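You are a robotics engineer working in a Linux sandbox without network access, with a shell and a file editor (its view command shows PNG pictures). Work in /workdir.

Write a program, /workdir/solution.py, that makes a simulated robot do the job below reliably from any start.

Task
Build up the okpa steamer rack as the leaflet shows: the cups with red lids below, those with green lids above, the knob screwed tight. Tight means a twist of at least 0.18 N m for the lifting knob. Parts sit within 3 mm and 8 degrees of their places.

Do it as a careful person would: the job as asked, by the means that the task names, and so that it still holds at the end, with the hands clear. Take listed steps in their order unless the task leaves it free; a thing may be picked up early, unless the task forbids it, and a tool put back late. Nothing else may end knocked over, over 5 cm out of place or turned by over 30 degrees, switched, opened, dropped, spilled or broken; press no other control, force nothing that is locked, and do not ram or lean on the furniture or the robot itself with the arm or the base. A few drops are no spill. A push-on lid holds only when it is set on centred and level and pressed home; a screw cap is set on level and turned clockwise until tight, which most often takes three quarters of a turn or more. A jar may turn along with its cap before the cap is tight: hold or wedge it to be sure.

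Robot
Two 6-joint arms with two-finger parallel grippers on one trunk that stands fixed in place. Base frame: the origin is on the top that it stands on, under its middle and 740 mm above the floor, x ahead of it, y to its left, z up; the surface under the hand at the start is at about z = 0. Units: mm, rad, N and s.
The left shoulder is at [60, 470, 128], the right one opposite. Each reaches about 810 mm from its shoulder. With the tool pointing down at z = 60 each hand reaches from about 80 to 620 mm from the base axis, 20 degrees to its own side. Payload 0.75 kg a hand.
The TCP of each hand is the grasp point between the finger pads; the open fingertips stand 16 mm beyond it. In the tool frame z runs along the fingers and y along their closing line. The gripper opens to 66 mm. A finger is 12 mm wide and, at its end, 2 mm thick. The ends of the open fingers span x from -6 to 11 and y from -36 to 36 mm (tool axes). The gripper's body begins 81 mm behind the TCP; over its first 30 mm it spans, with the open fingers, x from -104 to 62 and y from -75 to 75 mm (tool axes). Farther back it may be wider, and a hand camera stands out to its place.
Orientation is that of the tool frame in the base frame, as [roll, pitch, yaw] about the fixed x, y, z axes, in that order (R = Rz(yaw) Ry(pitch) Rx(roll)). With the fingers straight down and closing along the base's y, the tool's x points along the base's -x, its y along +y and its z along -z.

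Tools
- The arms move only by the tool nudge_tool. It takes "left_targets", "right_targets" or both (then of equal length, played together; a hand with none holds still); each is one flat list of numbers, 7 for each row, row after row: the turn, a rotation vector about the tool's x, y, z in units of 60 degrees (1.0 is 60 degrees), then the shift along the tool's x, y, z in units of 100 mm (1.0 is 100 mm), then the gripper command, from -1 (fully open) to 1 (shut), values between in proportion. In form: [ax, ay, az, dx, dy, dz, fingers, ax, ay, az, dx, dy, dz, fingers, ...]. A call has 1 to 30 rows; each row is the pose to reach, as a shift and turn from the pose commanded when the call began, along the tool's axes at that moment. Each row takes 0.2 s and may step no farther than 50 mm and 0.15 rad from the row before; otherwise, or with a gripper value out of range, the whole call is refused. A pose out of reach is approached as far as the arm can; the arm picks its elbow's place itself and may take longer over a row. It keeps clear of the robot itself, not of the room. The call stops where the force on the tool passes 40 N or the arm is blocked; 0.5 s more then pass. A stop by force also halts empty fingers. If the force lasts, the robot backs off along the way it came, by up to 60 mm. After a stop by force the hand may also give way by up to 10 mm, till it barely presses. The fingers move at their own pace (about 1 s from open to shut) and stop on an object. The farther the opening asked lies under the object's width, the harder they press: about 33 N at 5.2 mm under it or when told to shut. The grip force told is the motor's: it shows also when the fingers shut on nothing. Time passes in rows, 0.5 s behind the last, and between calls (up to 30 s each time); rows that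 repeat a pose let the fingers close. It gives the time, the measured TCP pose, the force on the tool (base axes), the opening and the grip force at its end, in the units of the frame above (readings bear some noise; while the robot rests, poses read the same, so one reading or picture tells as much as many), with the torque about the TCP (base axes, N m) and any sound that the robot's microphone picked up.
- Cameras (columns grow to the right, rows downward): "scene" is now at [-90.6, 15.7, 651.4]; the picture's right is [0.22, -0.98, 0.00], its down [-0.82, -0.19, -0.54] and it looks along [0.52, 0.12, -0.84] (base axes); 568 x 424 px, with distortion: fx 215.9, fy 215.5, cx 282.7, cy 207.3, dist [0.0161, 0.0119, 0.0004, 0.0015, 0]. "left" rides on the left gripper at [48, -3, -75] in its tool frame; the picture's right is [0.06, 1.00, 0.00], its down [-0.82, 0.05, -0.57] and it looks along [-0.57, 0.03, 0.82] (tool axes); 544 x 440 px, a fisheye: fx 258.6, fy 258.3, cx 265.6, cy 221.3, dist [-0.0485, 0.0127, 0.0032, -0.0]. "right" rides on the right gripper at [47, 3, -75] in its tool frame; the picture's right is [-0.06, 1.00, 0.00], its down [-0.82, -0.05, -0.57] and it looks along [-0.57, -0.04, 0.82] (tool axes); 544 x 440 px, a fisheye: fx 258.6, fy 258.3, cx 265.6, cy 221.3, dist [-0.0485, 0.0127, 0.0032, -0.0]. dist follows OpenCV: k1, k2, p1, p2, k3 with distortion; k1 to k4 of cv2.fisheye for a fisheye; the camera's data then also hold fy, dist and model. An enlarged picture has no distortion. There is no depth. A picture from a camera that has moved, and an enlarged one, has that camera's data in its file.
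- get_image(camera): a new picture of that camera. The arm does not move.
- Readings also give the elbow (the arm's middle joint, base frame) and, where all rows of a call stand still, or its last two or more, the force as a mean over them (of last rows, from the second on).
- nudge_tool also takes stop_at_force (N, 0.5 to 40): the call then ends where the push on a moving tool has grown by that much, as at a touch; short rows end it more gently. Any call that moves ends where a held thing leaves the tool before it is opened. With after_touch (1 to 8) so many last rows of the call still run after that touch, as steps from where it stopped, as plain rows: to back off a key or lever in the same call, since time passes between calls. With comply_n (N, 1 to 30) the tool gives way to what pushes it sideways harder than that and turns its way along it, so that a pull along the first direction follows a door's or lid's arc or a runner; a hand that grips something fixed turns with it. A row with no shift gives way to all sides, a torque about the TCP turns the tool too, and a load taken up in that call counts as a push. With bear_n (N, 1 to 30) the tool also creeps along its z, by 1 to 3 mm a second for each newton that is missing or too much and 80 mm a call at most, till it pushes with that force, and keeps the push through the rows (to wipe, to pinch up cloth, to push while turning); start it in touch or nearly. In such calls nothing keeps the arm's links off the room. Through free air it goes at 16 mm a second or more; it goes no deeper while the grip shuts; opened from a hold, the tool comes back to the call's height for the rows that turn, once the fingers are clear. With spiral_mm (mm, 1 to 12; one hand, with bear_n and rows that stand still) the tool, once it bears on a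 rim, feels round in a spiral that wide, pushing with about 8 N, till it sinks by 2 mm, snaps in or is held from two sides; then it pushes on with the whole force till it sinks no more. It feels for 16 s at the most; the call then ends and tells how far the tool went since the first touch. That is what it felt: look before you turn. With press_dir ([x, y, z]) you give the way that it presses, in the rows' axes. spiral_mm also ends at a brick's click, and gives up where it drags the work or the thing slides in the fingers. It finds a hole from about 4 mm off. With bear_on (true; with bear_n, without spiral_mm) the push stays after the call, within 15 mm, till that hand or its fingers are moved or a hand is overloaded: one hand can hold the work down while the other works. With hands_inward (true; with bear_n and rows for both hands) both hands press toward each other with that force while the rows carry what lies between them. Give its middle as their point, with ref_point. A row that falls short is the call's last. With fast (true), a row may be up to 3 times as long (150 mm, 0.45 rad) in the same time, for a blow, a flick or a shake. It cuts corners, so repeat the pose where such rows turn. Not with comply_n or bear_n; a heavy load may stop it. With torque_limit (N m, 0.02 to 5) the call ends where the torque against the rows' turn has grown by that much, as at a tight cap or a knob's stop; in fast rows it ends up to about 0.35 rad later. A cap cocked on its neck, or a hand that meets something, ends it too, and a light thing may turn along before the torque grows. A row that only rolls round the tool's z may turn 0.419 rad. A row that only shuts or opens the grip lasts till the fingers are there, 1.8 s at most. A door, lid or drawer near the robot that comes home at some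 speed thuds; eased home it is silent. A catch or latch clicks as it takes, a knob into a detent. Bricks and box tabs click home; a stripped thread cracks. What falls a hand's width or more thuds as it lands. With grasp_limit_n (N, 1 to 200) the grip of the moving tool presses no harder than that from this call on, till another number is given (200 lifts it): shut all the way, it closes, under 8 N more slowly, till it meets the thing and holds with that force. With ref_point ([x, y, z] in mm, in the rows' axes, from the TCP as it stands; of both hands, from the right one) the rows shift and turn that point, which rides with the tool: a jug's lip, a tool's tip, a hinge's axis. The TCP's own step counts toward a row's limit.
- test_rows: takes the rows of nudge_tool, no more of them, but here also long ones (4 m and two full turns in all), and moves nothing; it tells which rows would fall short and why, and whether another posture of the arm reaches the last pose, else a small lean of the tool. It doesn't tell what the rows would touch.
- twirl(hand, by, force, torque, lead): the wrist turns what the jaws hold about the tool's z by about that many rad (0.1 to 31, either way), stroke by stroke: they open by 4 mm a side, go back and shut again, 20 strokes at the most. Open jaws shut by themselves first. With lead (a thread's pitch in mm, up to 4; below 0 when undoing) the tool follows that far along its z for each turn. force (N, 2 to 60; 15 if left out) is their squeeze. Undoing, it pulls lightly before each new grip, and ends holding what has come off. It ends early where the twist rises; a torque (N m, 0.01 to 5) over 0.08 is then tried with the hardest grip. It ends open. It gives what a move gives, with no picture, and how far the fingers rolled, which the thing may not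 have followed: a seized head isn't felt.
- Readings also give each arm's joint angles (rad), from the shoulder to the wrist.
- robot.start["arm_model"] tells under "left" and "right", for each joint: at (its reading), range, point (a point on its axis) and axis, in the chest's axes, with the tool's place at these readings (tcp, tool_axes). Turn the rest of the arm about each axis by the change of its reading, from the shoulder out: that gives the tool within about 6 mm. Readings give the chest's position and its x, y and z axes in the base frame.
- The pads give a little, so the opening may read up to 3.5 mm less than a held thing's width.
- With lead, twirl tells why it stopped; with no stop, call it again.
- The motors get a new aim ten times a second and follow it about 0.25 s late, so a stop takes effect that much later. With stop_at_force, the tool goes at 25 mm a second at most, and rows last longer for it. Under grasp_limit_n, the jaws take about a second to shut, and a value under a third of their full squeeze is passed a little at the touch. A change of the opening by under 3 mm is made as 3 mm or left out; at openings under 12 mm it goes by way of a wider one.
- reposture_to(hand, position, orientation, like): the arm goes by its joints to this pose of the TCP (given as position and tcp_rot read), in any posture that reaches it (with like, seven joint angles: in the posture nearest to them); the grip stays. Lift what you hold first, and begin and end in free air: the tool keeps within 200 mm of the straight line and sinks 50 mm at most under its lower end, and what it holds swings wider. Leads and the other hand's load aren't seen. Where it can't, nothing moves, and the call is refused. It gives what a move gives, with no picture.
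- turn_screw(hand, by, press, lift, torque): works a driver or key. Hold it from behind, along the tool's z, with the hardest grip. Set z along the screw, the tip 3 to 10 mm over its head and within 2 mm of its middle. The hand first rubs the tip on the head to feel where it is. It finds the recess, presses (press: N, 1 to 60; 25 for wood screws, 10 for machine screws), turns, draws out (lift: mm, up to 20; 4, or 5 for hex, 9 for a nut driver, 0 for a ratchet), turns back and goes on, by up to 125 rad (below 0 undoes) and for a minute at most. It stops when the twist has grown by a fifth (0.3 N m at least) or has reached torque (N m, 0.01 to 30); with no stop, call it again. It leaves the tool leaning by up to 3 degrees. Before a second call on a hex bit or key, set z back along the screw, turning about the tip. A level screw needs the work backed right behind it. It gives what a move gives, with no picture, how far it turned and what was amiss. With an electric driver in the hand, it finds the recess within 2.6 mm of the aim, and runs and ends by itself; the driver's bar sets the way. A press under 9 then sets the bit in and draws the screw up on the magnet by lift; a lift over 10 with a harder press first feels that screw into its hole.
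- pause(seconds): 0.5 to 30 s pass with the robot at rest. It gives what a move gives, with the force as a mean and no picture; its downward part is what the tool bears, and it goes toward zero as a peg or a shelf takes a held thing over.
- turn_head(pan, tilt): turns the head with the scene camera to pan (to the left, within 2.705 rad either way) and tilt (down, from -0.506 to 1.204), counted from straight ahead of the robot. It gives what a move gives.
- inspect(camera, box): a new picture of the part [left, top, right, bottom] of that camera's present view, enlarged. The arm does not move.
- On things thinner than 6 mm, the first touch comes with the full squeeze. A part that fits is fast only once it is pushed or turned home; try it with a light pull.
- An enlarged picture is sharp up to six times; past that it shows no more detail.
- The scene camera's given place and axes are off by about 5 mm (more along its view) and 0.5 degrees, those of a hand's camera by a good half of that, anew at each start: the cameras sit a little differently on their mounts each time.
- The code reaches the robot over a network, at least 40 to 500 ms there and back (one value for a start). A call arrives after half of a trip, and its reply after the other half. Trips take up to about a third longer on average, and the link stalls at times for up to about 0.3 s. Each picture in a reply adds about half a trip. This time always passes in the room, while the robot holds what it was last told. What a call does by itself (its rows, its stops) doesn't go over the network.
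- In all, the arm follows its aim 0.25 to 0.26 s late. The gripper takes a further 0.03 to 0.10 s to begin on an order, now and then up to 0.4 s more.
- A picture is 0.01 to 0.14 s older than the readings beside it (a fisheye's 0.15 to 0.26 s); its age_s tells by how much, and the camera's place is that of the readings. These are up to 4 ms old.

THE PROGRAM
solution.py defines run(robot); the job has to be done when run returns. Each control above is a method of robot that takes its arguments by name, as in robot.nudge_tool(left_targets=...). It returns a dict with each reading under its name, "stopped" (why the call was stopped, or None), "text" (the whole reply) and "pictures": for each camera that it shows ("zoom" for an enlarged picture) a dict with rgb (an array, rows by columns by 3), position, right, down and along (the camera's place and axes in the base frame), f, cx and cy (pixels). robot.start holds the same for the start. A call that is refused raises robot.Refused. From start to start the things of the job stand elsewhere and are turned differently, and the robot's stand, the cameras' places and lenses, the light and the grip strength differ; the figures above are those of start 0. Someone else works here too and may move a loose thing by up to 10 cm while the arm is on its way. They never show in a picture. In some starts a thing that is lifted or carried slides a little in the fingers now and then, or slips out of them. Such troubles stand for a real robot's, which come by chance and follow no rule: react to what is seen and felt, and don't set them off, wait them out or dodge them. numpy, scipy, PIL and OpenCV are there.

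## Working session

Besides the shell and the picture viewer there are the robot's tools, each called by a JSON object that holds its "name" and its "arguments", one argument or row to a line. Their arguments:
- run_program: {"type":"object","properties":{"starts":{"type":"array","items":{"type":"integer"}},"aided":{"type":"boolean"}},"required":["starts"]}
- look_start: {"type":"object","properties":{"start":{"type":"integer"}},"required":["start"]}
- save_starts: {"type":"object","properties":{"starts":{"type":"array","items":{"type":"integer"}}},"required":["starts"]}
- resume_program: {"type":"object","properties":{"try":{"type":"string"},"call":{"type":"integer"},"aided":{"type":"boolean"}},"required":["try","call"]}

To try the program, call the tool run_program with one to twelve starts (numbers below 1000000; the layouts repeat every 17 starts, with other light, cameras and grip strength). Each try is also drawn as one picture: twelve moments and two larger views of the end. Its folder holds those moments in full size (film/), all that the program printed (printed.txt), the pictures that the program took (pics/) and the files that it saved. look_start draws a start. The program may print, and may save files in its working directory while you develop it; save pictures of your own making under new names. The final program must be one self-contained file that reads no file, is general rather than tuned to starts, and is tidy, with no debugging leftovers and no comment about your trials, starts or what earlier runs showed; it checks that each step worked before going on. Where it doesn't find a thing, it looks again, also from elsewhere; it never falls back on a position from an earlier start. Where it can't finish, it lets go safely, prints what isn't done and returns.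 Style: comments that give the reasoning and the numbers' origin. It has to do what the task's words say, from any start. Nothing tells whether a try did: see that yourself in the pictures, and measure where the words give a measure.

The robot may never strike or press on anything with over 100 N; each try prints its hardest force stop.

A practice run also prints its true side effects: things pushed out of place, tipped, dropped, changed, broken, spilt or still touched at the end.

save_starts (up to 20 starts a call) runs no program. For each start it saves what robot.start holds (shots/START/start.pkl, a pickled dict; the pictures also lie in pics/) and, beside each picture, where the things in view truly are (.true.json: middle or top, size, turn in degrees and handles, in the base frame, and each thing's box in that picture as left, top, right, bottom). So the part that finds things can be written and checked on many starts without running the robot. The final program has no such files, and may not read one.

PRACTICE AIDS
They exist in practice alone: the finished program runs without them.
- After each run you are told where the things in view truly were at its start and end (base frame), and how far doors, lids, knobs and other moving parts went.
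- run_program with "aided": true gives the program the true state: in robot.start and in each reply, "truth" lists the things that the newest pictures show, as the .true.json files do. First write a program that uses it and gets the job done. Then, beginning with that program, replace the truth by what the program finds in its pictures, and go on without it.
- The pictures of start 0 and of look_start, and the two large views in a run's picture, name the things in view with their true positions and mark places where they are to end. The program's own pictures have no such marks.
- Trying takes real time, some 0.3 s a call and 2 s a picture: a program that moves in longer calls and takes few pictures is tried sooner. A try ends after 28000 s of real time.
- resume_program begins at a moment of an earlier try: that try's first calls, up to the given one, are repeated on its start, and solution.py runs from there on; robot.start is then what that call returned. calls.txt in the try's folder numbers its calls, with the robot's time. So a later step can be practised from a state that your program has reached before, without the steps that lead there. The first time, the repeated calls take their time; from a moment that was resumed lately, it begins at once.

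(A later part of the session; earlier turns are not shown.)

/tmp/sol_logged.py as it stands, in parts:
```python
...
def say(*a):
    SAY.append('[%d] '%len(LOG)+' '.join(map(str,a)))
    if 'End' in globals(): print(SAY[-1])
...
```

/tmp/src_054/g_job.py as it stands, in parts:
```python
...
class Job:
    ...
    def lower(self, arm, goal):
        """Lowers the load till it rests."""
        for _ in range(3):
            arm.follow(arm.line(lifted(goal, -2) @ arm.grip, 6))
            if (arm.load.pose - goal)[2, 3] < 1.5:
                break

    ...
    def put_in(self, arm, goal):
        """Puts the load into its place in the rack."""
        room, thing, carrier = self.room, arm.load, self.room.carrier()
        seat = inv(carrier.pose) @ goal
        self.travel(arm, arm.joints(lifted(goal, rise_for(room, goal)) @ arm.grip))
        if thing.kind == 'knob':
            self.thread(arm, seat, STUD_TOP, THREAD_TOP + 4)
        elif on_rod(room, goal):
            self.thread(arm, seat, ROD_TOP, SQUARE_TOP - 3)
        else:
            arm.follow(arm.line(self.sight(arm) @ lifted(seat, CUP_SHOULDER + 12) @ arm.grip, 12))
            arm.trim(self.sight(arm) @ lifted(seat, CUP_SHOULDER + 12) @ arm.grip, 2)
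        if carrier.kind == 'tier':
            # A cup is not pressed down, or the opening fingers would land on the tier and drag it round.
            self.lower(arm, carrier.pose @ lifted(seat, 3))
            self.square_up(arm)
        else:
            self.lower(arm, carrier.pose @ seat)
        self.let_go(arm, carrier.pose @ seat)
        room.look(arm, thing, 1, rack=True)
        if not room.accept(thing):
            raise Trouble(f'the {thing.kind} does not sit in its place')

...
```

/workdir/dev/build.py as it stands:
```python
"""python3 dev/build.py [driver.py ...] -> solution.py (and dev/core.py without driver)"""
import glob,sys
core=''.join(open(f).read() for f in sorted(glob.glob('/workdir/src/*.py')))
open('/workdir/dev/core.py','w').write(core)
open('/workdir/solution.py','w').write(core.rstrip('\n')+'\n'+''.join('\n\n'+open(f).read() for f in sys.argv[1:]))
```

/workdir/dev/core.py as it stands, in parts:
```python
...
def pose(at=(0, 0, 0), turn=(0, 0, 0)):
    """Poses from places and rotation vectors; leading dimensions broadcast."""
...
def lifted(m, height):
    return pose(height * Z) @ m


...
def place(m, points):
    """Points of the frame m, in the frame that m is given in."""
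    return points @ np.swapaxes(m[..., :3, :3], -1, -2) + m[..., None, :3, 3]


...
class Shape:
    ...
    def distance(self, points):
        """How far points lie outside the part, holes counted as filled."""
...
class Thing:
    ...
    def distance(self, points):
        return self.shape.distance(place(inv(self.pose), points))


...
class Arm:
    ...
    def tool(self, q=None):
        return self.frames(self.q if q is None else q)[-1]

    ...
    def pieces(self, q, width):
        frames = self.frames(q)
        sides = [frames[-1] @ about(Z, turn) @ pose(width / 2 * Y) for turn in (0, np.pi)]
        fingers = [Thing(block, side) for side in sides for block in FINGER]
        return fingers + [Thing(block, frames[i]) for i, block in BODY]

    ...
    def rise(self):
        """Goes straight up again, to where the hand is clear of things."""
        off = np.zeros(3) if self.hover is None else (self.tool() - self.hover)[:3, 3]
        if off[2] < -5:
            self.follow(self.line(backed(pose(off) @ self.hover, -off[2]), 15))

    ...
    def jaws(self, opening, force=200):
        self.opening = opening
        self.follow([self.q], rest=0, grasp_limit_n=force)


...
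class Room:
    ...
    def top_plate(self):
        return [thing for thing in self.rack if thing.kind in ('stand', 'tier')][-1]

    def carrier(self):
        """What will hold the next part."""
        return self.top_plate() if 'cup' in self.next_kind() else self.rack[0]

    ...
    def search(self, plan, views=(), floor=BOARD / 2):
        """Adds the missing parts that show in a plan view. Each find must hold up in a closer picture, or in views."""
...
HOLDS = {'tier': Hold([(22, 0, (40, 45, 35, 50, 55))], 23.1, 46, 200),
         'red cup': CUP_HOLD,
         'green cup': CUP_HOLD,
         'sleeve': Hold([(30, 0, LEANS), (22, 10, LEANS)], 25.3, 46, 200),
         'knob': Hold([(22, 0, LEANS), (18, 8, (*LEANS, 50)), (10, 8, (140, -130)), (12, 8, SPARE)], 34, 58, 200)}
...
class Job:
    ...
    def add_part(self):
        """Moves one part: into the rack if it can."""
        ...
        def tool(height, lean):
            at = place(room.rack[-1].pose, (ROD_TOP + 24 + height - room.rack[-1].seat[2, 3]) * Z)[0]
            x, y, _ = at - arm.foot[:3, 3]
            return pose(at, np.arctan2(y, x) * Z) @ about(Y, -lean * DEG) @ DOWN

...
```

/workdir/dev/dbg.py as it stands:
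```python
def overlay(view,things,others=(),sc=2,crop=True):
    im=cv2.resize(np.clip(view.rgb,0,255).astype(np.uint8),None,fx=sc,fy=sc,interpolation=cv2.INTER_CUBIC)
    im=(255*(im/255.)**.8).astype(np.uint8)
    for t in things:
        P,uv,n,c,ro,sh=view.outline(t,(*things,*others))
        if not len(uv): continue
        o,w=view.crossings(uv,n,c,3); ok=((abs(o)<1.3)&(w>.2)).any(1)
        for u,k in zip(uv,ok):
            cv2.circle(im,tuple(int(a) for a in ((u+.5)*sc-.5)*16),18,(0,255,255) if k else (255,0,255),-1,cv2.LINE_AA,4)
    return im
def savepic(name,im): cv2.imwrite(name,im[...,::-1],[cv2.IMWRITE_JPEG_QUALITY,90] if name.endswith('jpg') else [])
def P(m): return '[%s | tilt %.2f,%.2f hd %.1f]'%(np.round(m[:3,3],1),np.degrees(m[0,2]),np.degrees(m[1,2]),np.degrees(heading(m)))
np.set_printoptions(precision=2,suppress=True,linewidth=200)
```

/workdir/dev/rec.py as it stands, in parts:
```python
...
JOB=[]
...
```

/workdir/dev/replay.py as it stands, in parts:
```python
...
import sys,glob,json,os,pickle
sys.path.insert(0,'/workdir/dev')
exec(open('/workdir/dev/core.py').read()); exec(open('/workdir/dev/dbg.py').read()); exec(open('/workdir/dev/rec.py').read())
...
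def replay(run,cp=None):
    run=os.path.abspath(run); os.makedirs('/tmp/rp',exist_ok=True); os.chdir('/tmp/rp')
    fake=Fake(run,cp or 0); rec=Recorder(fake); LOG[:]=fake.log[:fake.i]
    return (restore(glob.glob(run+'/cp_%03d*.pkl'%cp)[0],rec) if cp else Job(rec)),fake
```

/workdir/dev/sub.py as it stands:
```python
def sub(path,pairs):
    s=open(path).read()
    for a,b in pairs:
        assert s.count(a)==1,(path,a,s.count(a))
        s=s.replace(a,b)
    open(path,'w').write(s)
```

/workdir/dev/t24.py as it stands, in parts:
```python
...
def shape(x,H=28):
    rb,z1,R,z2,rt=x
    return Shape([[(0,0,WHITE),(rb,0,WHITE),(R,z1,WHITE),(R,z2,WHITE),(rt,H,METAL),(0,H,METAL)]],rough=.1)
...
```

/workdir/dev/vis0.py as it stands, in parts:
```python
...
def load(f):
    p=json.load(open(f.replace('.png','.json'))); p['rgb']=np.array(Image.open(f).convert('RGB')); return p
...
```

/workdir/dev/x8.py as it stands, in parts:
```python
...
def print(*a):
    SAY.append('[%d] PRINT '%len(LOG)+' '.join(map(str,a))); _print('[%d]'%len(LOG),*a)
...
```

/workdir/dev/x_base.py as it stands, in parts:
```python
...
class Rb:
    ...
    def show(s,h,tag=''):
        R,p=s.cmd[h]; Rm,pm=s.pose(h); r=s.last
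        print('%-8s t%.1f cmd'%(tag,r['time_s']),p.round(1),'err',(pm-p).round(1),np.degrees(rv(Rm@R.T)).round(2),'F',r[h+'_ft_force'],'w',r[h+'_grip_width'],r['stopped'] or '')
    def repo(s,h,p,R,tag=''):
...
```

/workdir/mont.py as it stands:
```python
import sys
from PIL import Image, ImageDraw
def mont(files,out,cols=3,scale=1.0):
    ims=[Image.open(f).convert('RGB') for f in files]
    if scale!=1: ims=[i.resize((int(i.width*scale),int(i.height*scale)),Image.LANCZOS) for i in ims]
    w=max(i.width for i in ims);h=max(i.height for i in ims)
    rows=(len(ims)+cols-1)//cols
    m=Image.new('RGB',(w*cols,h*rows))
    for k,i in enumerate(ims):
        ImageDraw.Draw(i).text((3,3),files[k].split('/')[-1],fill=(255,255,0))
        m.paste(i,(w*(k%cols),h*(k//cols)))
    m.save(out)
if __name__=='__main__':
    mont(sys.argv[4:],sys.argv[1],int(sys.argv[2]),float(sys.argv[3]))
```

View /tmp/m.png

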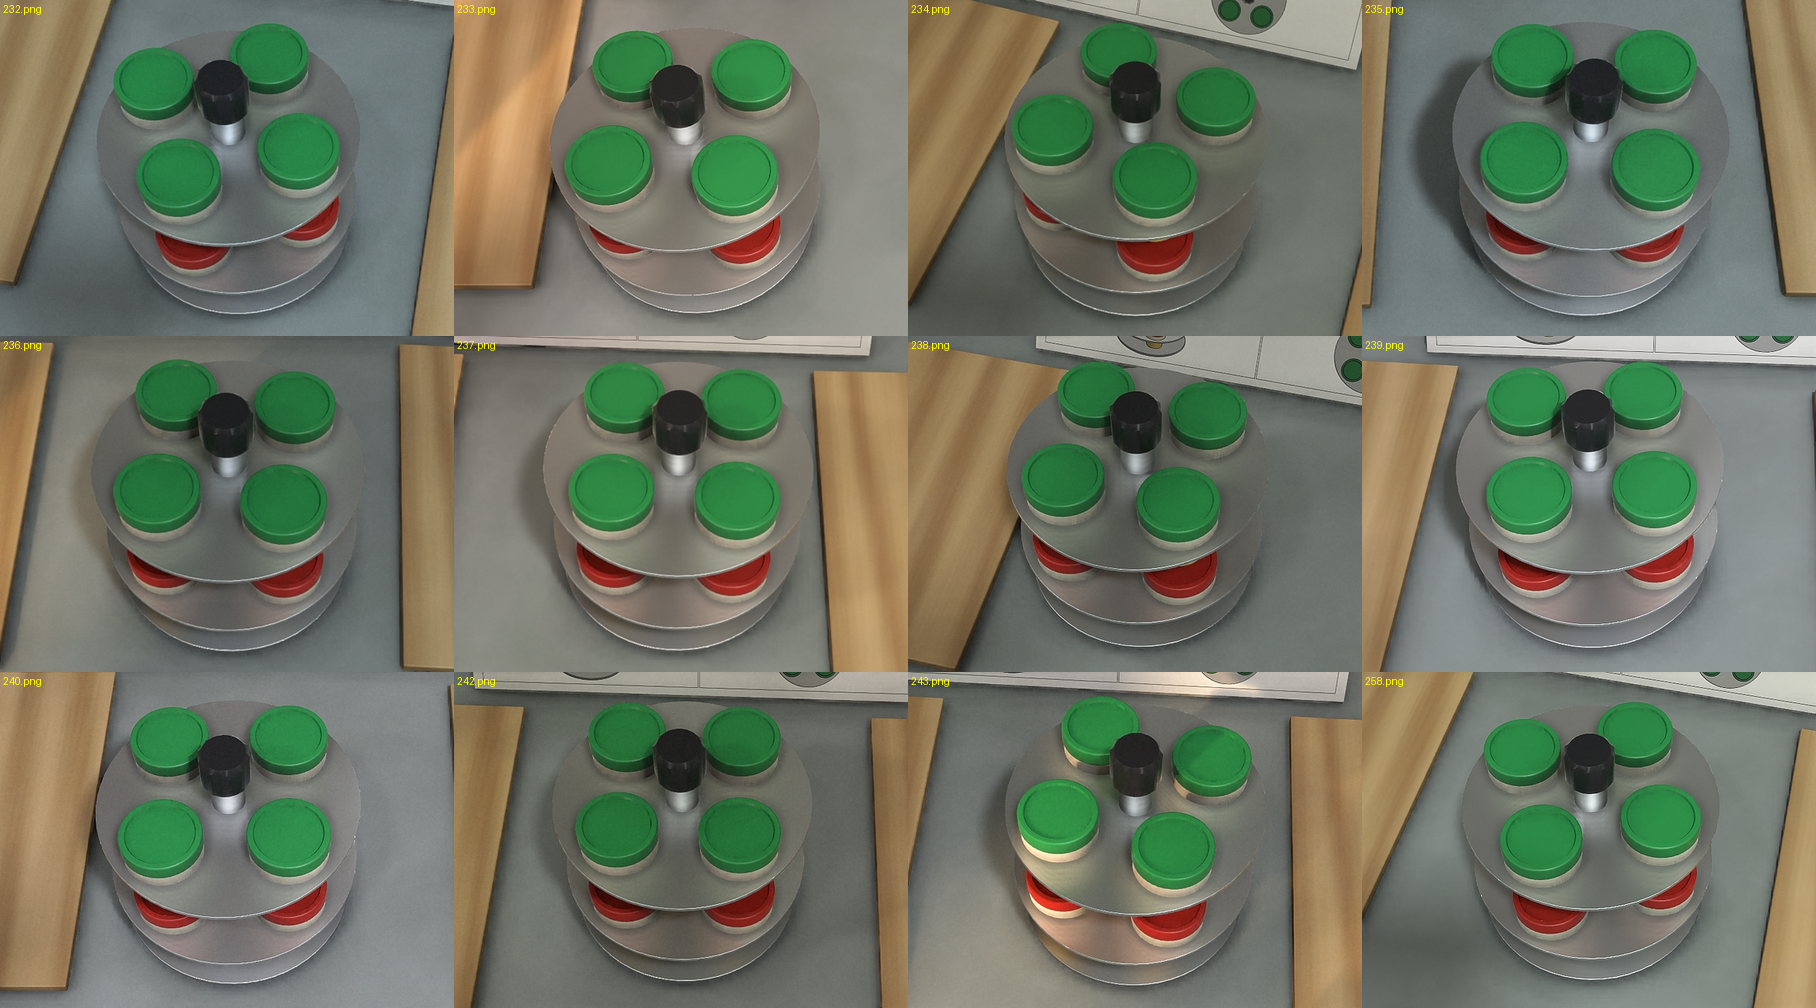

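View /tmp/m2.png

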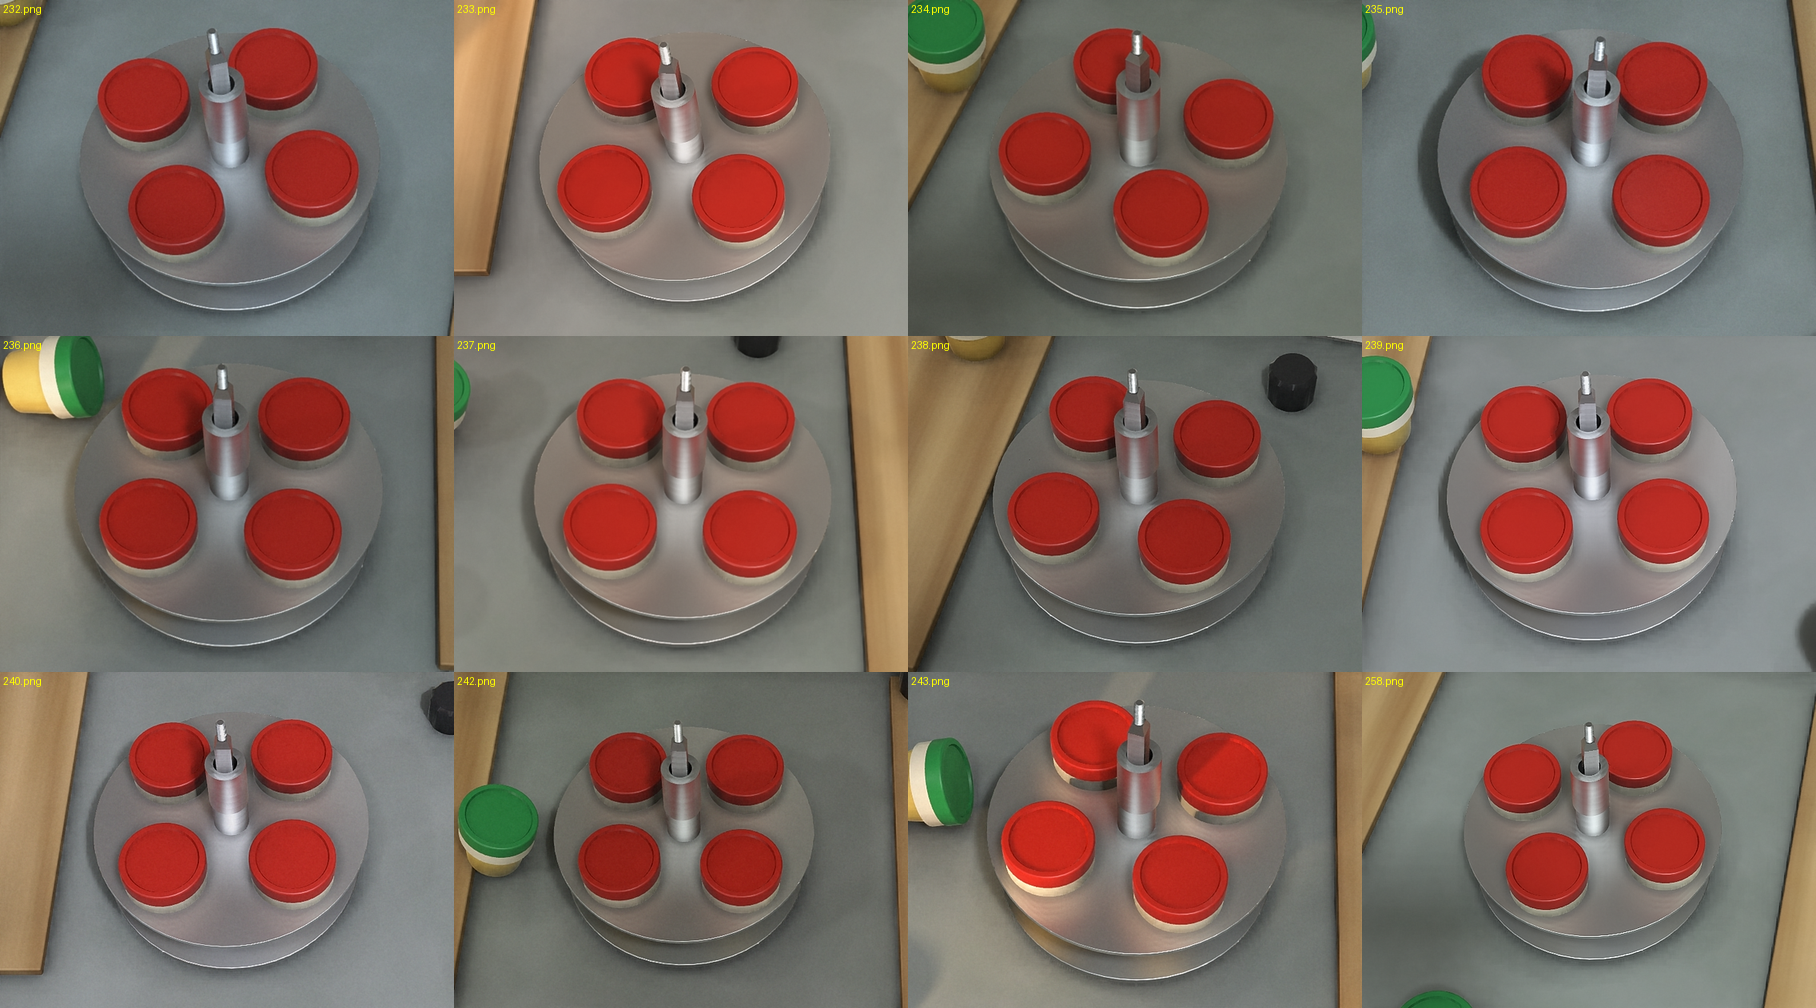

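```bash
cd /workdir; cat > /tmp/t2.py <<'E'
import glob,os,json,sys,numpy as np,cv2
d=sys.argv[1]
fs=sorted(glob.glob(d+'/pics/*_zoom.png'),key=lambda s:int(os.path.basename(s).split('_')[0]))
last=json.load(open(fs[-1][:-4]+'.json'))
for f in fs:
    j=json.load(open(f[:-4]+'.json'))
    if np.array(j['along'])@last['along']<np.cos(np.radians(5)): continue
    im=cv2.imread(f).astype(int)
    red=((im[...,2]>1.9*im[...,1])&(im[...,2]>60)).astype(np.uint8)
    n,l,st,c=cv2.connectedComponentsWithStats(red)
    out=[]
    for i in range(1,n):
        if st[i,4]<800: continue
        ray=np.array(j['along'])+np.array(j['right'])*(c[i,0]-j['cx'])/j['f']+np.array(j['down'])*(c[i,1]-j['cy'])/j['f']
        p=np.array(j['position'])+ray*(66-j['position'][2])/ray[2]
        area=st[i,4]*(np.linalg.norm(p-j['position'])/j['f'])**2
        if np.hypot(p[0]-312,p[1]-135)<90: out.append((int(np.degrees(np.arctan2(p[1]-135,p[0]-312))%360//90),'(%.1f,%.1f a%d)'%(p[0],p[1],area)))
    if out: print(os.path.basename(f)[:3],' '.join(o[1] for o in sorted(out)))
E
python3 /tmp/t2.py runs/054_start258
```

```text
280 (286.4,84.3 a1726)
286 (286.0,84.3 a1736)
299 (288.2,82.2 a2312)
302 (288.2,82.1 a2308)
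306 (363.6,201.1 a2491) (288.2,82.1 a2311)
309 (331.8,187.5 a1976) (288.3,82.2 a2310)
313 (329.3,189.2 a2045) (291.7,81.3 a2302)
317 (331.2,190.5 a2255) (290.8,81.0 a2309)
320 (331.2,190.5 a2254) (290.8,81.0 a2308)
333 (331.2,190.5 a2252) (290.7,81.0 a2310)
336 (290.8,80.9 a2307)
339 (290.8,80.7 a2287)
342 (287.2,76.0 a1734)
347 (290.5,81.2 a2309)
348 (290.5,81.2 a2308)
351 (295.4,59.9 a302)
354 (295.4,59.9 a301)
360 (331.3,190.5 a2246) (257.2,157.1 a2348) (290.5,81.2 a2311)
363 (331.4,190.6 a2255) (257.2,157.1 a2348) (290.5,81.2 a2311)
366 (331.3,190.5 a2253) (257.1,157.1 a2348) (290.4,81.2 a2308) (399.1,122.2 a2519)
370 (332.3,190.3 a2231) (258.5,158.2 a2345) (290.3,81.6 a2302) (368.5,114.9 a2201)
376 (329.9,191.1 a2237) (257.6,155.9 a2345) (292.6,80.6 a2294) (368.9,116.3 a2204)
383 (331.4,190.6 a2238) (258.0,156.9 a2343) (291.5,81.1 a2307) (369.2,115.1 a2212)
387 (327.7,191.9 a2257) (256.0,153.1 a2348) (294.7,79.8 a2299) (368.2,118.1 a2187)
395 (256.3,153.5 a2345) (295.0,80.2 a2295)
398 (295.0,80.0 a2297) (368.9,116.0 a1973)
399 (327.9,192.0 a2256) (256.1,153.2 a2351) (294.9,79.9 a2305) (368.3,118.2 a2182)
401 (327.7,191.9 a2258) (256.0,153.1 a2350) (294.7,79.8 a2299) (368.2,118.1 a2187)
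402 (327.7,191.9 a2256) (256.0,153.1 a2349) (294.7,79.8 a2299) (368.2,118.1 a2187)
405 (327.8,192.0 a2250) (270.2,156.9 a1081) (298.2,86.0 a1565) (368.3,118.2 a2191)
406 (327.7,191.9 a2258) (256.0,153.1 a2349) (294.7,79.8 a2299) (368.2,118.1 a2187)
410 (327.7,191.9 a2257) (256.0,153.1 a2349) (294.7,79.8 a2299) (368.2,118.1 a2187)
417 (256.3,153.5 a2341) (295.0,80.2 a2292)
420 (295.0,80.0 a2298) (368.9,116.0 a1977)
421 (327.9,192.0 a2256) (256.1,153.2 a2351) (294.9,79.9 a2303) (368.3,118.2 a2182)
423 (327.7,191.9 a2258) (256.0,153.1 a2350) (294.7,79.8 a2300) (368.2,118.1 a2188)
424 (327.7,191.9 a2257) (255.9,153.1 a2350) (294.7,79.8 a2299) (368.2,118.1 a2187)
428 (327.8,192.0 a2251) (270.2,156.9 a1081) (298.2,86.0 a1564) (368.3,118.1 a2188)
431 (327.9,192.0 a2251) (270.2,156.9 a1082) (298.2,86.0 a1565) (368.3,118.1 a2188)
436 (334.2,193.7 a1743) (368.3,118.1 a2182)
437 (327.7,191.9 a2258) (256.0,153.1 a2347) (294.7,79.8 a2299) (368.2,118.1 a2183)
440 (252.3,152.6 a2007) (294.8,79.9 a2302)
445 (248.9,147.4 a1492) (294.8,79.9 a2300)
448 (248.6,147.2 a1458) (294.7,79.9 a2303)
451 (248.4,147.1 a1435) (294.7,79.9 a2303)
464 (251.3,151.5 a1892) (294.7,79.8 a2298)
467 (327.7,191.9 a2257) (255.9,153.1 a2350) (294.7,79.8 a2298) (368.9,117.3 a2099)
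481 (327.7,191.9 a2258) (255.9,153.1 a2348) (294.7,79.8 a2298) (368.9,117.3 a2099)
484 (334.1,193.5 a1599) (256.1,153.2 a2347) (294.0,79.3 a2209) (369.9,105.5 a665)
488 (333.3,190.4 a1643) (256.1,153.2 a2346) (291.9,77.9 a1978)
494 (331.9,190.5 a1714) (256.0,153.2 a2336) (291.6,77.6 a1949)
497 (331.2,190.0 a1703) (255.8,153.2 a2320) (291.2,77.3 a1894)
507 (239.7,152.8 a840) (275.4,161.9 a497) (280.5,65.7 a489) (314.3,84.4 a579)
515 (239.7,152.8 a841) (275.4,161.9 a496) (280.4,65.8 a489) (314.3,84.1 a587)
520 (238.9,143.2 a487)
523 (239.5,151.9 a791)
528 (238.9,143.5 a495) (275.7,161.7 a484)
529 (239.1,143.3 a490) (275.7,161.7 a480) (280.4,65.7 a489) (314.3,84.2 a585)
532 (239.7,152.8 a842) (275.4,161.9 a497) (280.4,65.7 a489) (314.3,84.3 a582)
535 (239.7,152.8 a841) (274.2,161.7 a420) (280.4,65.7 a489) (314.3,84.4 a579)
538 (239.6,152.7 a831) (280.4,65.7 a489) (314.3,84.3 a580)
542 (239.3,152.8 a799) (280.4,65.6 a479) (314.0,84.4 a599)
548 (239.3,152.8 a798) (280.4,65.6 a480) (314.0,84.4 a598)
563 (315.8,84.7 a495)
566 (239.3,152.8 a798) (280.4,65.6 a480) (314.0,84.3 a604)
569 (239.3,152.8 a799) (280.4,65.6 a480) (311.9,83.3 a455)
572 (239.5,153.1 a806) (280.3,65.3 a452)
579 (239.7,152.9 a826) (280.3,65.5 a466)
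584 (239.3,153.0 a801) (280.2,65.4 a460)
589 (239.4,153.1 a804) (280.1,65.3 a449)
593 (239.4,153.1 a804) (280.1,65.3 a449)
605 (239.3,153.0 a794) (280.1,65.3 a450)
608 (239.6,153.4 a803) (280.2,65.4 a445)
611 (239.4,153.1 a799) (280.1,65.4 a445)
614 (239.3,153.0 a799) (280.2,65.3 a453)
618 (239.7,152.8 a835) (280.4,65.9 a494)
622 (239.7,152.8 a838) (280.4,65.9 a494)
635 (239.7,152.8 a837) (280.4,65.9 a495)
640 (239.7,152.9 a836) (280.4,65.9 a491)
643 (239.7,153.0 a836) (280.3,66.0 a493)
646 (240.0,153.0 a859) (280.2,66.1 a494)
650 (239.8,153.0 a844) (280.2,66.0 a492)
651 (239.8,152.8 a843) (280.3,65.9 a493)
655 (280.3,65.8 a490)
658 (280.3,65.8 a489)
663 (281.2,64.7 a463)
664 (239.8,152.8 a842) (280.4,65.9 a493)
667 (239.8,152.9 a843) (280.1,66.0 a493)
671 (239.8,152.8 a842) (280.4,65.9 a493)
678 (239.8,152.8 a843) (280.4,65.9 a493)
682 (239.8,152.8 a842) (280.4,65.9 a493)
689 (240.0,153.1 a843) (280.6,66.1 a490)
693 (240.0,153.2 a843) (280.5,66.2 a491)
696 (240.0,153.1 a840) (280.6,66.2 a491)
699 (240.0,153.1 a841) (280.6,66.2 a491)
740 (240.5,152.4 a845) (281.1,65.5 a487)
749 (240.5,152.5 a839) (281.0,65.6 a482)
```

```bash
cd /workdir; ls runs/*/say.txt | wc -l; ls runs/*/say.txt | sed 's/_start.*//' | sort | uniq -c; python3 - <<'E'
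import glob,re
for f in sorted(glob.glob('runs/05*/say.txt')):
    out=[];cur=[]
    for l in open(f):
        m=re.search(r'askew (-?[\d.]+)',l)
        if m: cur.append(m.group(1))
        if 'ACCEPT?' in l: out.append(l.split()[2]+':'+','.join(cur)); cur=[]
    print(f[5:18],' | '.join(out))
E
sed -n '/TAKE red/,$p' runs/052_start207/say.txt | tail -36 | cut -c1-230
```

```text
111
      1 runs/012
      1 runs/013
      4 runs/014
      6 runs/015
      1 runs/016
      1 runs/017
      8 runs/018
      1 runs/020
      5 runs/021
      7 runs/022
      7 runs/023
      7 runs/024
      2 runs/026
      1 runs/027
      1 runs/028
      2 runs/032
      1 runs/033
      2 runs/034
      1 runs/035
     12 runs/036
      1 runs/037
     12 runs/038
     12 runs/042
      1 runs/043
      3 runs/046
      6 runs/047
      4 runs/052
      1 runs/053
052_start173/ tier: | red:-0.0,-0.0,1.0,0.3,-1.6 | red:-1.7,-1.6,-2.1,-0.4,0.1 | red:0.1,0.1,0.2,-0.4 | red:-0.5,-0.6,-1.4,2.3,0.9,-1.3 | sleeve:-1.5,-1.4,-1.3,-1.2,-1.3
052_start207/ tier: | red:0.4,0.4,1.3,0.5,-0.0 | red:0.1,0.4,-0.5,-0.1 | red:-0.4,-0.3,-0.4,-0.2 | red:-0.1,-0.1,-0.4,2.0 | sleeve:1.6,1.8,1.7
052_start224/ tier: | red:0.0,0.1,1.2,0.3,-0.6 | red:-0.6,-0.4,-0.8,2.2,0.6,1.0 | red:1.0,1.0,0.9,-0.5,-0.1 | red:0.0,0.0,-1.8,0.7,1.7 | sleeve:1.3,1.5,1.6,1.5
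052_start241/ tier: | red:0.2,0.2,0.5,-0.2 | red:-0.1,0.3,-0.5,-0.2 | red:-0.2,-0.1,-0.0,0.0 | red:0.2,0.1,0.1,0.3 | sleeve:0.1,0.1,0.2
053_start224/ sleeve:1.3,0.9,0.8,0.8,1.3
[313] ACCEPT? red cup 1.00 [[-0.1 -0.2 -0.5] | tilt -0.09,-0.92 hd 15.0]
[313] SLEEVE []
[313] TAKE red cup left cost 2.7 at [[256.  -92.5   8. ] | tilt -0.32,0.05 hd 170.9] lean 30 t 493 real 563 cpu 149
[317] look l drift [-0.  -0.   0.1] [0.1 0.  0. ] | red cup 0.94 by [-0.7 -0.   0.9] [-0.1 -0.1 -0. ]
[320] look l drift [-0.5  0.2 -0.2] [ 0.1 -0.   0. ] | red cup 0.97 by [-0.  -0.1  0. ] [-0.2  0.3 -0. ]
[325] look l drift [-0.1  0.6  0.2] [0. 0. 0.] | load 0.88 by [-1.1  0.1 -0.4] [-0.1 -0.1  0.1]
[325] width 55.4
[329] look l drift [-0.2  1.   0. ] [-0.2  0.1  0.1] | stand 0.91 by [-0.   0.1  0.2] [ 0.1  0.1 -0. ] hd 24.8 askew -0.1 true  | load 0.94 by [ 0.  -0.6  0.3] [ 0.3  0.4 -0.3]
[332] look l drift [-0.7  0.5 -0.2] [-0.2 -0.2  0.1] | stand 0.92 by [ 0.2  0.  -0.2] [ 0.  -0.   0.1] hd 24.8 askew -0.1 true  | load 0.95 by [-0.4  0.   0.2] [-0.   0.4  0.1]
[335] look l drift [-0.8  0.3 -0.9] [ 0.   0.1 -0.1] | stand 0.93 by [ 0.1  0.  -0.2] [ 0.  -0.   0.1] hd 24.9 askew -0.4 true  | load 0.81 by [0.4 0.1 0.6] [ 0.3  0.4 -0. ]
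[339] look l drift [-0.7  0.3 -0.7] [ 0.1 -0.2 -0. ] | stand 0.89 by [-0.2 -0.2 -0.1] [-0.  0. -0.] hd 24.9 askew 2.0 true  | red cup 0.79 by [ 1.8  2.3 -0.2] [-0.1 -0.5  2.4]
[339] ACCEPT? red cup 0.79 [[ 0.4  1.1 -0.1] | tilt -0.30,-0.38 hd 180.0]
[339] SLEEVE []
[339] PRINT Looking again: no sleeve is to be seen.
[371] SEEN missing [] sightings [7, 7] t(439,-270,22) s(306,144,78) g(100,-13,25) g(129,-231,26) g(208,458,34) g(131,207,25) k(391,-50,18) s(417,286,17 t90)
[371] SLEEVE [(0.92, 1.0, '[[417.  266.2  17.1] | tilt 0.21,57.30 hd -94.9]')]
[371] TAKE sleeve left cost 10.1 at [[417.  266.2  17.1] | tilt 0.21,57.30 hd -90.2] lean 55 t 539 real 643 cpu 164
[376] look l drift [-1.9 -1.2 -0.1] [-0.1  0.1 -0. ] | sleeve 0.90 by [ 2.2  1.1 -2.9] [-0.1  0.  -0. ]
[379] look l drift [-2.1 -1.1  0.1] [-0.   0.1 -0.1] | sleeve 0.87 by [ 0.2  0.1 -0.2] [0.1 0.  0.1]
[384] look l drift [-0.3  0.2  0.1] [-0.   0.  -0.1] | load 0.92 by [-1.3  0.5  2.3] [-0.3 -0.7  0.3]
[384] width 24.1
[388] look l drift [ 0.1 -0.1  1.1] [ 0.1  0.1 -0.3] | stand 0.97 by [0.1 0.1 0.4] [-0.1  0.  -0.1] hd 25.2 askew 1.6 true  | load 0.97 by [-1.  -0.4 -0.2] [ 0.2 -0.2  0.2]
[390] dip 7 -> 8.3 [[ -0.1  -2.  167.7] | tilt -0.82,-3.75 hd 165.0] [-0.4, -0.3, 2.0]
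[392] look l drift [-0.1 -0.   1.4] [-0.   0.  -0.2] | stand 0.94 by [ 0.1  0.1 -0. ] [-0.  -0.  -0.1] hd 25.1 askew 1.8 true  | load 0.91 by [-0.1 -0.  -0.4] [ 0.   0.  -0.3]
[393] dip 8 -> 8.3 [[  0.8  -2.1 159.7] | tilt -0.59,-2.58 hd 165.2] [-0.4, 1.1, -0.2]
[394] trim 1 [ 1.3 -0.8] [ 0.5  0.1 -0.2] -> [0.2 0. ] [-0.1  0.4  0.3]
[395] dip 8 -> 7.8 [[  0.9   0.8 153. ] | tilt 0.20,-1.38 hd 164.4] [0.1, 1.7, 1.3]
[398] trim 3 [0.6 1.4] [-0.   0.5  0.6] -> [ 0.5 -0.3] [-0.2  0.3  0.2]
[399] dip 8 -> 9.9 [[  1.    0.3 141.8] | tilt 0.11,0.16 hd 164.6] [0.2, 2.7, 1.1]
[400] trim 1 [0.9 0.4] [0.2 0.1 0.4] -> [ 0.3 -0. ] [-0.2  0.4  0.3]
[401] dip 8 -> 7.8 [[ -0.1  -0.1 135. ] | tilt 0.75,1.35 hd 164.8] [-2.9, 6.1, -0.5]
[406] look l drift [ 0.7 -0.2  1.3] [ 0.   0.  -0.3] | stand 0.97 by [-0.  -0.1  0. ] [ 0. -0. -0.] hd 25.1 askew 1.7 true  | sleeve 0.99 by [0.2 0.  0.6] [-0.1 -0.1 -0.2]
[406] ACCEPT? sleeve 0.99 [[-0.3 -0.1  0.6] | tilt 0.03,-0.21 hd 164.9]
[406] PRINT Looking again: dev stop.
[407] PRINT Not done: tier, green cup, green cup, green cup, green cup, knob, tightening the knob.
[407] PRINT real 701 cpu 168
```

```bash
cd /workdir; python3 - <<'E'
import glob,re,numpy as np
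fin=[];chg=[];rows=[]
for f in sorted(glob.glob('runs/0[45]*/say.txt')+glob.glob('runs/038*/say.txt')):
    cur=[];n={'red':0,'green':0};o=[]
    for l in open(f):
        m=re.search(r'askew (-?[\d.]+) true ([-\d ]*)',l)
        if m: cur.append((float(m.group(1)),m.group(2)))
        if 'ACCEPT?' in l:
            k=l.split()[2]
            if k in n and len(cur)>=2:
                n[k]+=1; chg.append(cur[-1][0]-cur[-2][0])
                if n[k]==4: fin.append(cur[-1][0]); o.append('%s %.1f->%.1f (%s)'%(k,cur[-2][0],cur[-1][0],cur[-1][1].strip()))
            cur=[]
    print(f[5:18],' | '.join(o))
fin=abs(np.array(fin));chg=abs(np.array(chg))
print(len(fin),[(t,int((fin>t).sum())) for t in (1,1.5,2,2.5,3)]); print(len(chg),[(t,int((chg>t).sum())) for t in (1,1.5,2,2.5,3)])
E
```

```text
038_start131/ red 0.7->0.5 () | green 0.4->1.6 ()
038_start133/ red 0.3->0.3 () | green 0.0->0.0 ()
038_start134/ red -1.4->0.5 () | green -0.6->-0.4 ()
038_start135/ red -0.4->-0.3 () | green -0.2->-2.9 ()
038_start136/ red 0.2->-0.0 () | green -0.6->-0.8 ()
038_start137/ red 0.4->0.6 () | green 0.3->0.0 ()
038_start138/ red -0.5->-0.6 () | green 0.2->-0.1 ()
038_start139/ red -0.0->0.1 () | green -0.4->-0.4 ()
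038_start140/ red -0.1->-0.0 () | green 0.2->-0.1 ()
038_start141/ red -0.5->-0.3 () | green -0.4->-0.6 ()
038_start142/ red 0.6->0.7 () | green 0.3->0.3 ()
038_start146/ red -0.0->-0.0 () | green -0.1->1.9 ()
042_start156/ red 0.1->1.7 () | green 0.6->1.0 ()
042_start157/ red -0.4->-0.4 () | green 0.5->0.2 ()
042_start158/ red -0.1->-1.0 () | green 0.3->0.3 ()
042_start159/ red -0.0->0.1 () | green 0.0->-2.8 ()
042_start160/ red -0.6->-0.9 () | green 0.1->-0.1 ()
042_start161/ red -0.1->-1.2 () | green -0.5->-0.6 ()
042_start162/ red 0.1->0.3 () | green 0.7->0.6 ()
042_start163/ red -0.5->-0.6 () | green -0.1->0.3 ()
042_start164/ red -0.6->-0.6 () | green 0.4->0.5 ()
042_start165/ red -0.0->-0.2 () | green 0.6->0.2 ()
042_start166/ red -0.2->-0.2 () | green 0.2->0.5 ()
042_start167/ red -0.0->-0.0 () | green 0.1->-0.6 ()
043_start165/ 
046_start182/ red 0.2->-2.7 () | green 0.1->0.1 ()
046_start186/ red -0.0->-0.1 () | green 0.0->-0.3 ()
046_start190/ red -0.3->0.5 () | green -0.2->-0.1 ()
047_start182/ red 0.3->0.1 () | green -0.3->-0.4 ()
047_start186/ red 0.3->0.5 () | green 0.1->-0.3 ()
047_start192/ red 0.1->0.1 () | green 0.4->0.6 ()
047_start193/ red 0.1->0.1 () | green 0.3->0.4 ()
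047_start194/ red 0.5->0.4 () | green -0.1->-0.0 ()
047_start195/ red 0.1->-0.4 () | green -0.3->-0.5 ()
052_start173/ red 0.9->-1.3 ()
052_start207/ red -0.4->2.0 ()
052_start224/ red 0.7->1.7 ()
052_start241/ red 0.1->0.3 ()
053_start224/ 
70 [(1, 10), (1.5, 8), (2, 3), (2.5, 3), (3, 0)]
286 [(1, 18), (1.5, 12), (2, 5), (2.5, 3), (3, 0)]
```

```bash
cd /workdir; ls runs/052_start207 | grep -E "look_3[2-4]|cp_"; python3 mont.py /tmp/m3.png 1 1.0 runs/052_start207/look_335.jpg runs/052_start207/look_339.jpg; cat > /tmp/t3.py <<'E'
import sys; sys.path.insert(0,'/workdir/dev')
from replay import *; import replay as RP
run,cp=sys.argv[1],int(sys.argv[2])
job,fake=replay(run,cp); RP.JOB[:]=[job]; RP.VERBOSE=0
_let=RP._Job.let_go if hasattr(RP,'_Job') else Job.let_go
def let_go(self,arm,goal):
    r=self.room; thing=arm.load; tier=r.top_plate()
    def rep(tag):
        pcs=arm.pieces(arm.q[None],arm.width)
        d=lambda o:[round(float(o.shape.distance(place(inv(o.pose)@p.pose[0],p.shape.skin)).min()),1) for p in pcs[:4]]
        g=inv(goal)@arm.tool()
        print(tag,'tool in cup',g[:3,3].round(1),'z axis',g[:3,2].round(2),'y',g[:3,1].round(2),'w',arm.width,'F',arm.reply[arm.name+'_ft_force'],'off along y %.1f'%(g[:3,1]@(g[:3,3]-49*Z)))
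        for o in r.rack: print('    ',o.kind,d(o))
    rep('before'); arm.load=None; thing.pose=goal
    arm.jaws(HOLDS[thing.kind].opening); rep('opened')
    arm.rise(); rep('risen')
Job.let_go=let_go
try: job.add_part()
except End as e: print(e)
E
python3 /tmp/t3.py runs/052_start207 313
```

```text
cp_000o.pkl
cp_140.pkl
cp_161.pkl
cp_207.pkl
cp_249.pkl
cp_281.pkl
cp_313.pkl
cp_339.pkl
cp_339o.pkl
cp_371.pkl
cp_406.pkl
look_320.jpg
look_325.jpg
look_329.jpg
look_332.jpg
look_335.jpg
look_339.jpg
before tool in cup [-0.  -2.3 49.6] z axis [-0.13  0.49 -0.86] y [-0.97 -0.25  0.  ] w 55.4 F [0.8, 0.1, 3.0] off along y 0.6
     stand [45.6, 78.3, 20.5, 22.0]
     tier [3.4, 41.5, 3.2, 38.3]
     red cup [57.4, 78.9, 41.6, 67.7]
     red cup [111.2, 122.8, 57.0, 66.0]
     red cup [81.3, 85.6, 14.6, 20.4]
opened tool in cup [-0.  -2.7 49. ] z axis [-0.13  0.5  -0.86] y [-0.97 -0.26  0.  ] w 65.5 F [1.8, -1.1, 3.5] off along y 0.7
     stand [44.9, 83.3, 17.5, 22.3]
     tier [2.7, 42.5, 2.6, 37.6]
     red cup [61.0, 81.4, 42.5, 68.1]
     red cup [116.3, 127.3, 53.3, 63.6]
     red cup [86.3, 90.3, 9.7, 17.9]
risen tool in cup [  0.5  -3.8 133.4] z axis [-0.12  0.48 -0.87] y [-0.97 -0.26 -0.01] w 65.5 F [-1.3, 0.2, -5.3] off along y 0.0
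     stand [81.2, 94.8, 20.9, 47.2]
     tier [86.9, 124.4, 64.1, 115.4]
     red cup [94.2, 144.9, 83.9, 137.7]
     red cup [136.3, 173.9, 90.6, 132.5]
     red cup [109.8, 135.5, 69.6, 101.8]
[339] ACCEPT? red cup 0.79 [[ 0.4  1.1 -0.1] | tilt -0.29,-0.37 hd 180.0]
```

View /tmp/m3.png

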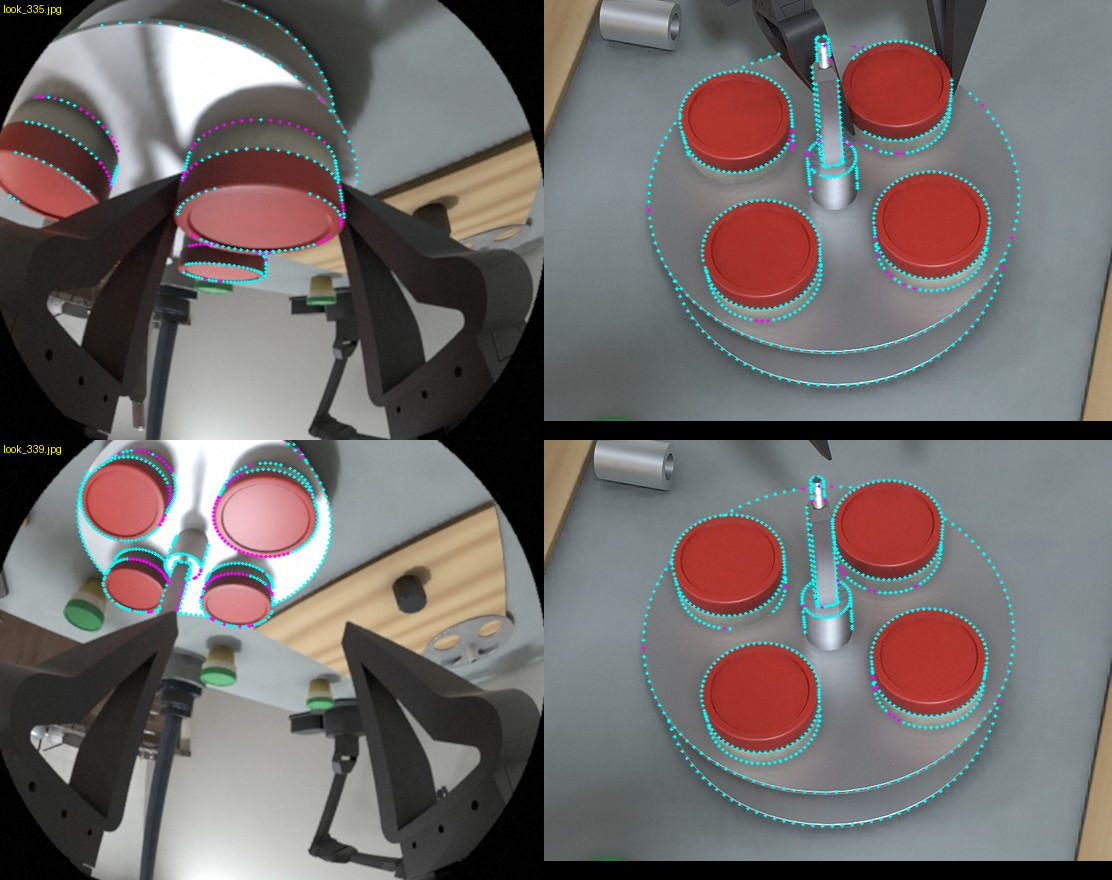

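```bash
cd /workdir; python3 - <<'E'
import glob,re,numpy as np,collections,pickle,os
R=collections.defaultdict(list)
for f in sorted(glob.glob('runs/0[45]*/say.txt')+glob.glob('runs/038*/say.txt')):
    cur=[];n={'red':0,'green':0};lean=None
    for l in open(f):
        m=re.search(r'TAKE \w+ cup (\w+) cost ([\d.]+).*lean (-?\d+)',l)
        if m: lean=int(m.group(3)); cost=float(m.group(2)); arm=m.group(1)
        m=re.search(r'askew (-?[\d.]+) true ([-\d ]*)',l)
        if m: cur.append(float(m.group(1)))
        if 'ACCEPT?' in l:
            k=l.split()[2]
            if k in n and len(cur)>=2:
                n[k]+=1; c=cur[-1]-cur[-2]; R[lean].append(c)
                if abs(c)>1.2: print(f[5:17],l.split()[0],k,n[k],arm,'lean',lean,'cost',cost,cur)
            cur=[]
for k in sorted(R): a=abs(np.array(R[k])); print(k,len(a),(a>1.2).sum(),a.mean().round(2))
E
```

```text
038_start131 [542] green 4 left lean 15 cost 1.7 [-0.7, -0.7, -1.1, 0.4, 1.6]
038_start134 [257] red 4 right lean 30 cost 2.6 [-0.6, -0.7, -0.9, -1.2, -1.4, 0.5]
038_start135 [553] green 4 right lean 30 cost 3.0 [0.1, 0.2, -0.2, -2.9]
038_start137 [491] green 3 right lean 30 cost 2.4 [0.6, 0.4, 0.8, -1.0, -1.4, 0.3]
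038_start141 [218] red 2 right lean 30 cost 2.5 [-0.6, -0.7, -0.9, 0.9, -0.6, -2.1]
038_start146 [568] green 4 left lean 30 cost 2.6 [-0.1, -0.2, -0.1, 1.9]
042_start156 [297] red 4 left lean 30 cost 2.7 [0.4, 0.3, 0.1, 1.7]
042_start158 [196] red 2 right lean 30 cost 2.5 [0.5, 0.2, -0.1, -2.0]
042_start159 [545] green 4 right lean 45 cost 3.7 [-0.0, -0.1, 0.0, -2.8]
046_start182 [278] red 4 right lean 45 cost 3.3 [0.2, 0.1, 0.2, -2.7]
046_start186 [209] red 2 left lean 30 cost 2.4 [-0.3, -0.3, -0.1, 1.9]
047_start186 [213] red 2 left lean 30 cost 2.3 [0.9, 1.0, 0.7, 2.0]
052_start173 [263] red 1 left lean 30 cost 2.4 [-0.0, -0.0, 1.0, 0.3, -1.6]
052_start173 [405] red 4 left lean 45 cost 5.9 [-0.5, -0.6, -1.4, 2.3, 0.9, -1.3]
052_start207 [339] red 4 left lean 30 cost 2.7 [-0.1, -0.1, -0.4, 2.0]
-45 4 0 0.1
-30 12 0 0.11
-15 22 0 0.12
0 41 0 0.22
15 95 1 0.26
30 70 11 0.56
45 34 3 0.47
55 7 0 0.17
65 1 0 0.1
```

```bash
cd /workdir; PYTHONPATH=$PYTHONPATH:dev python3 - <<'E'
from sub import sub
sub('src/g_job.py',[
("""            # A cup is not pressed down, or the opening fingers would land on the tier and drag it round.
            self.lower(arm, carrier.pose @ lifted(seat, 3))
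""","""            # Leaning fingertips reach down to a cup's shoulder, and would drag the tier round as they open.
            # So the cup is left to slide its last 3 mm or so.
            self.lower(arm, carrier.pose @ lifted(seat, 5.5))
"""),
])
E
python3 dev/build.py dev/dbg.py dev/rec.py dev/x8.py
```

```text
(no output)
```

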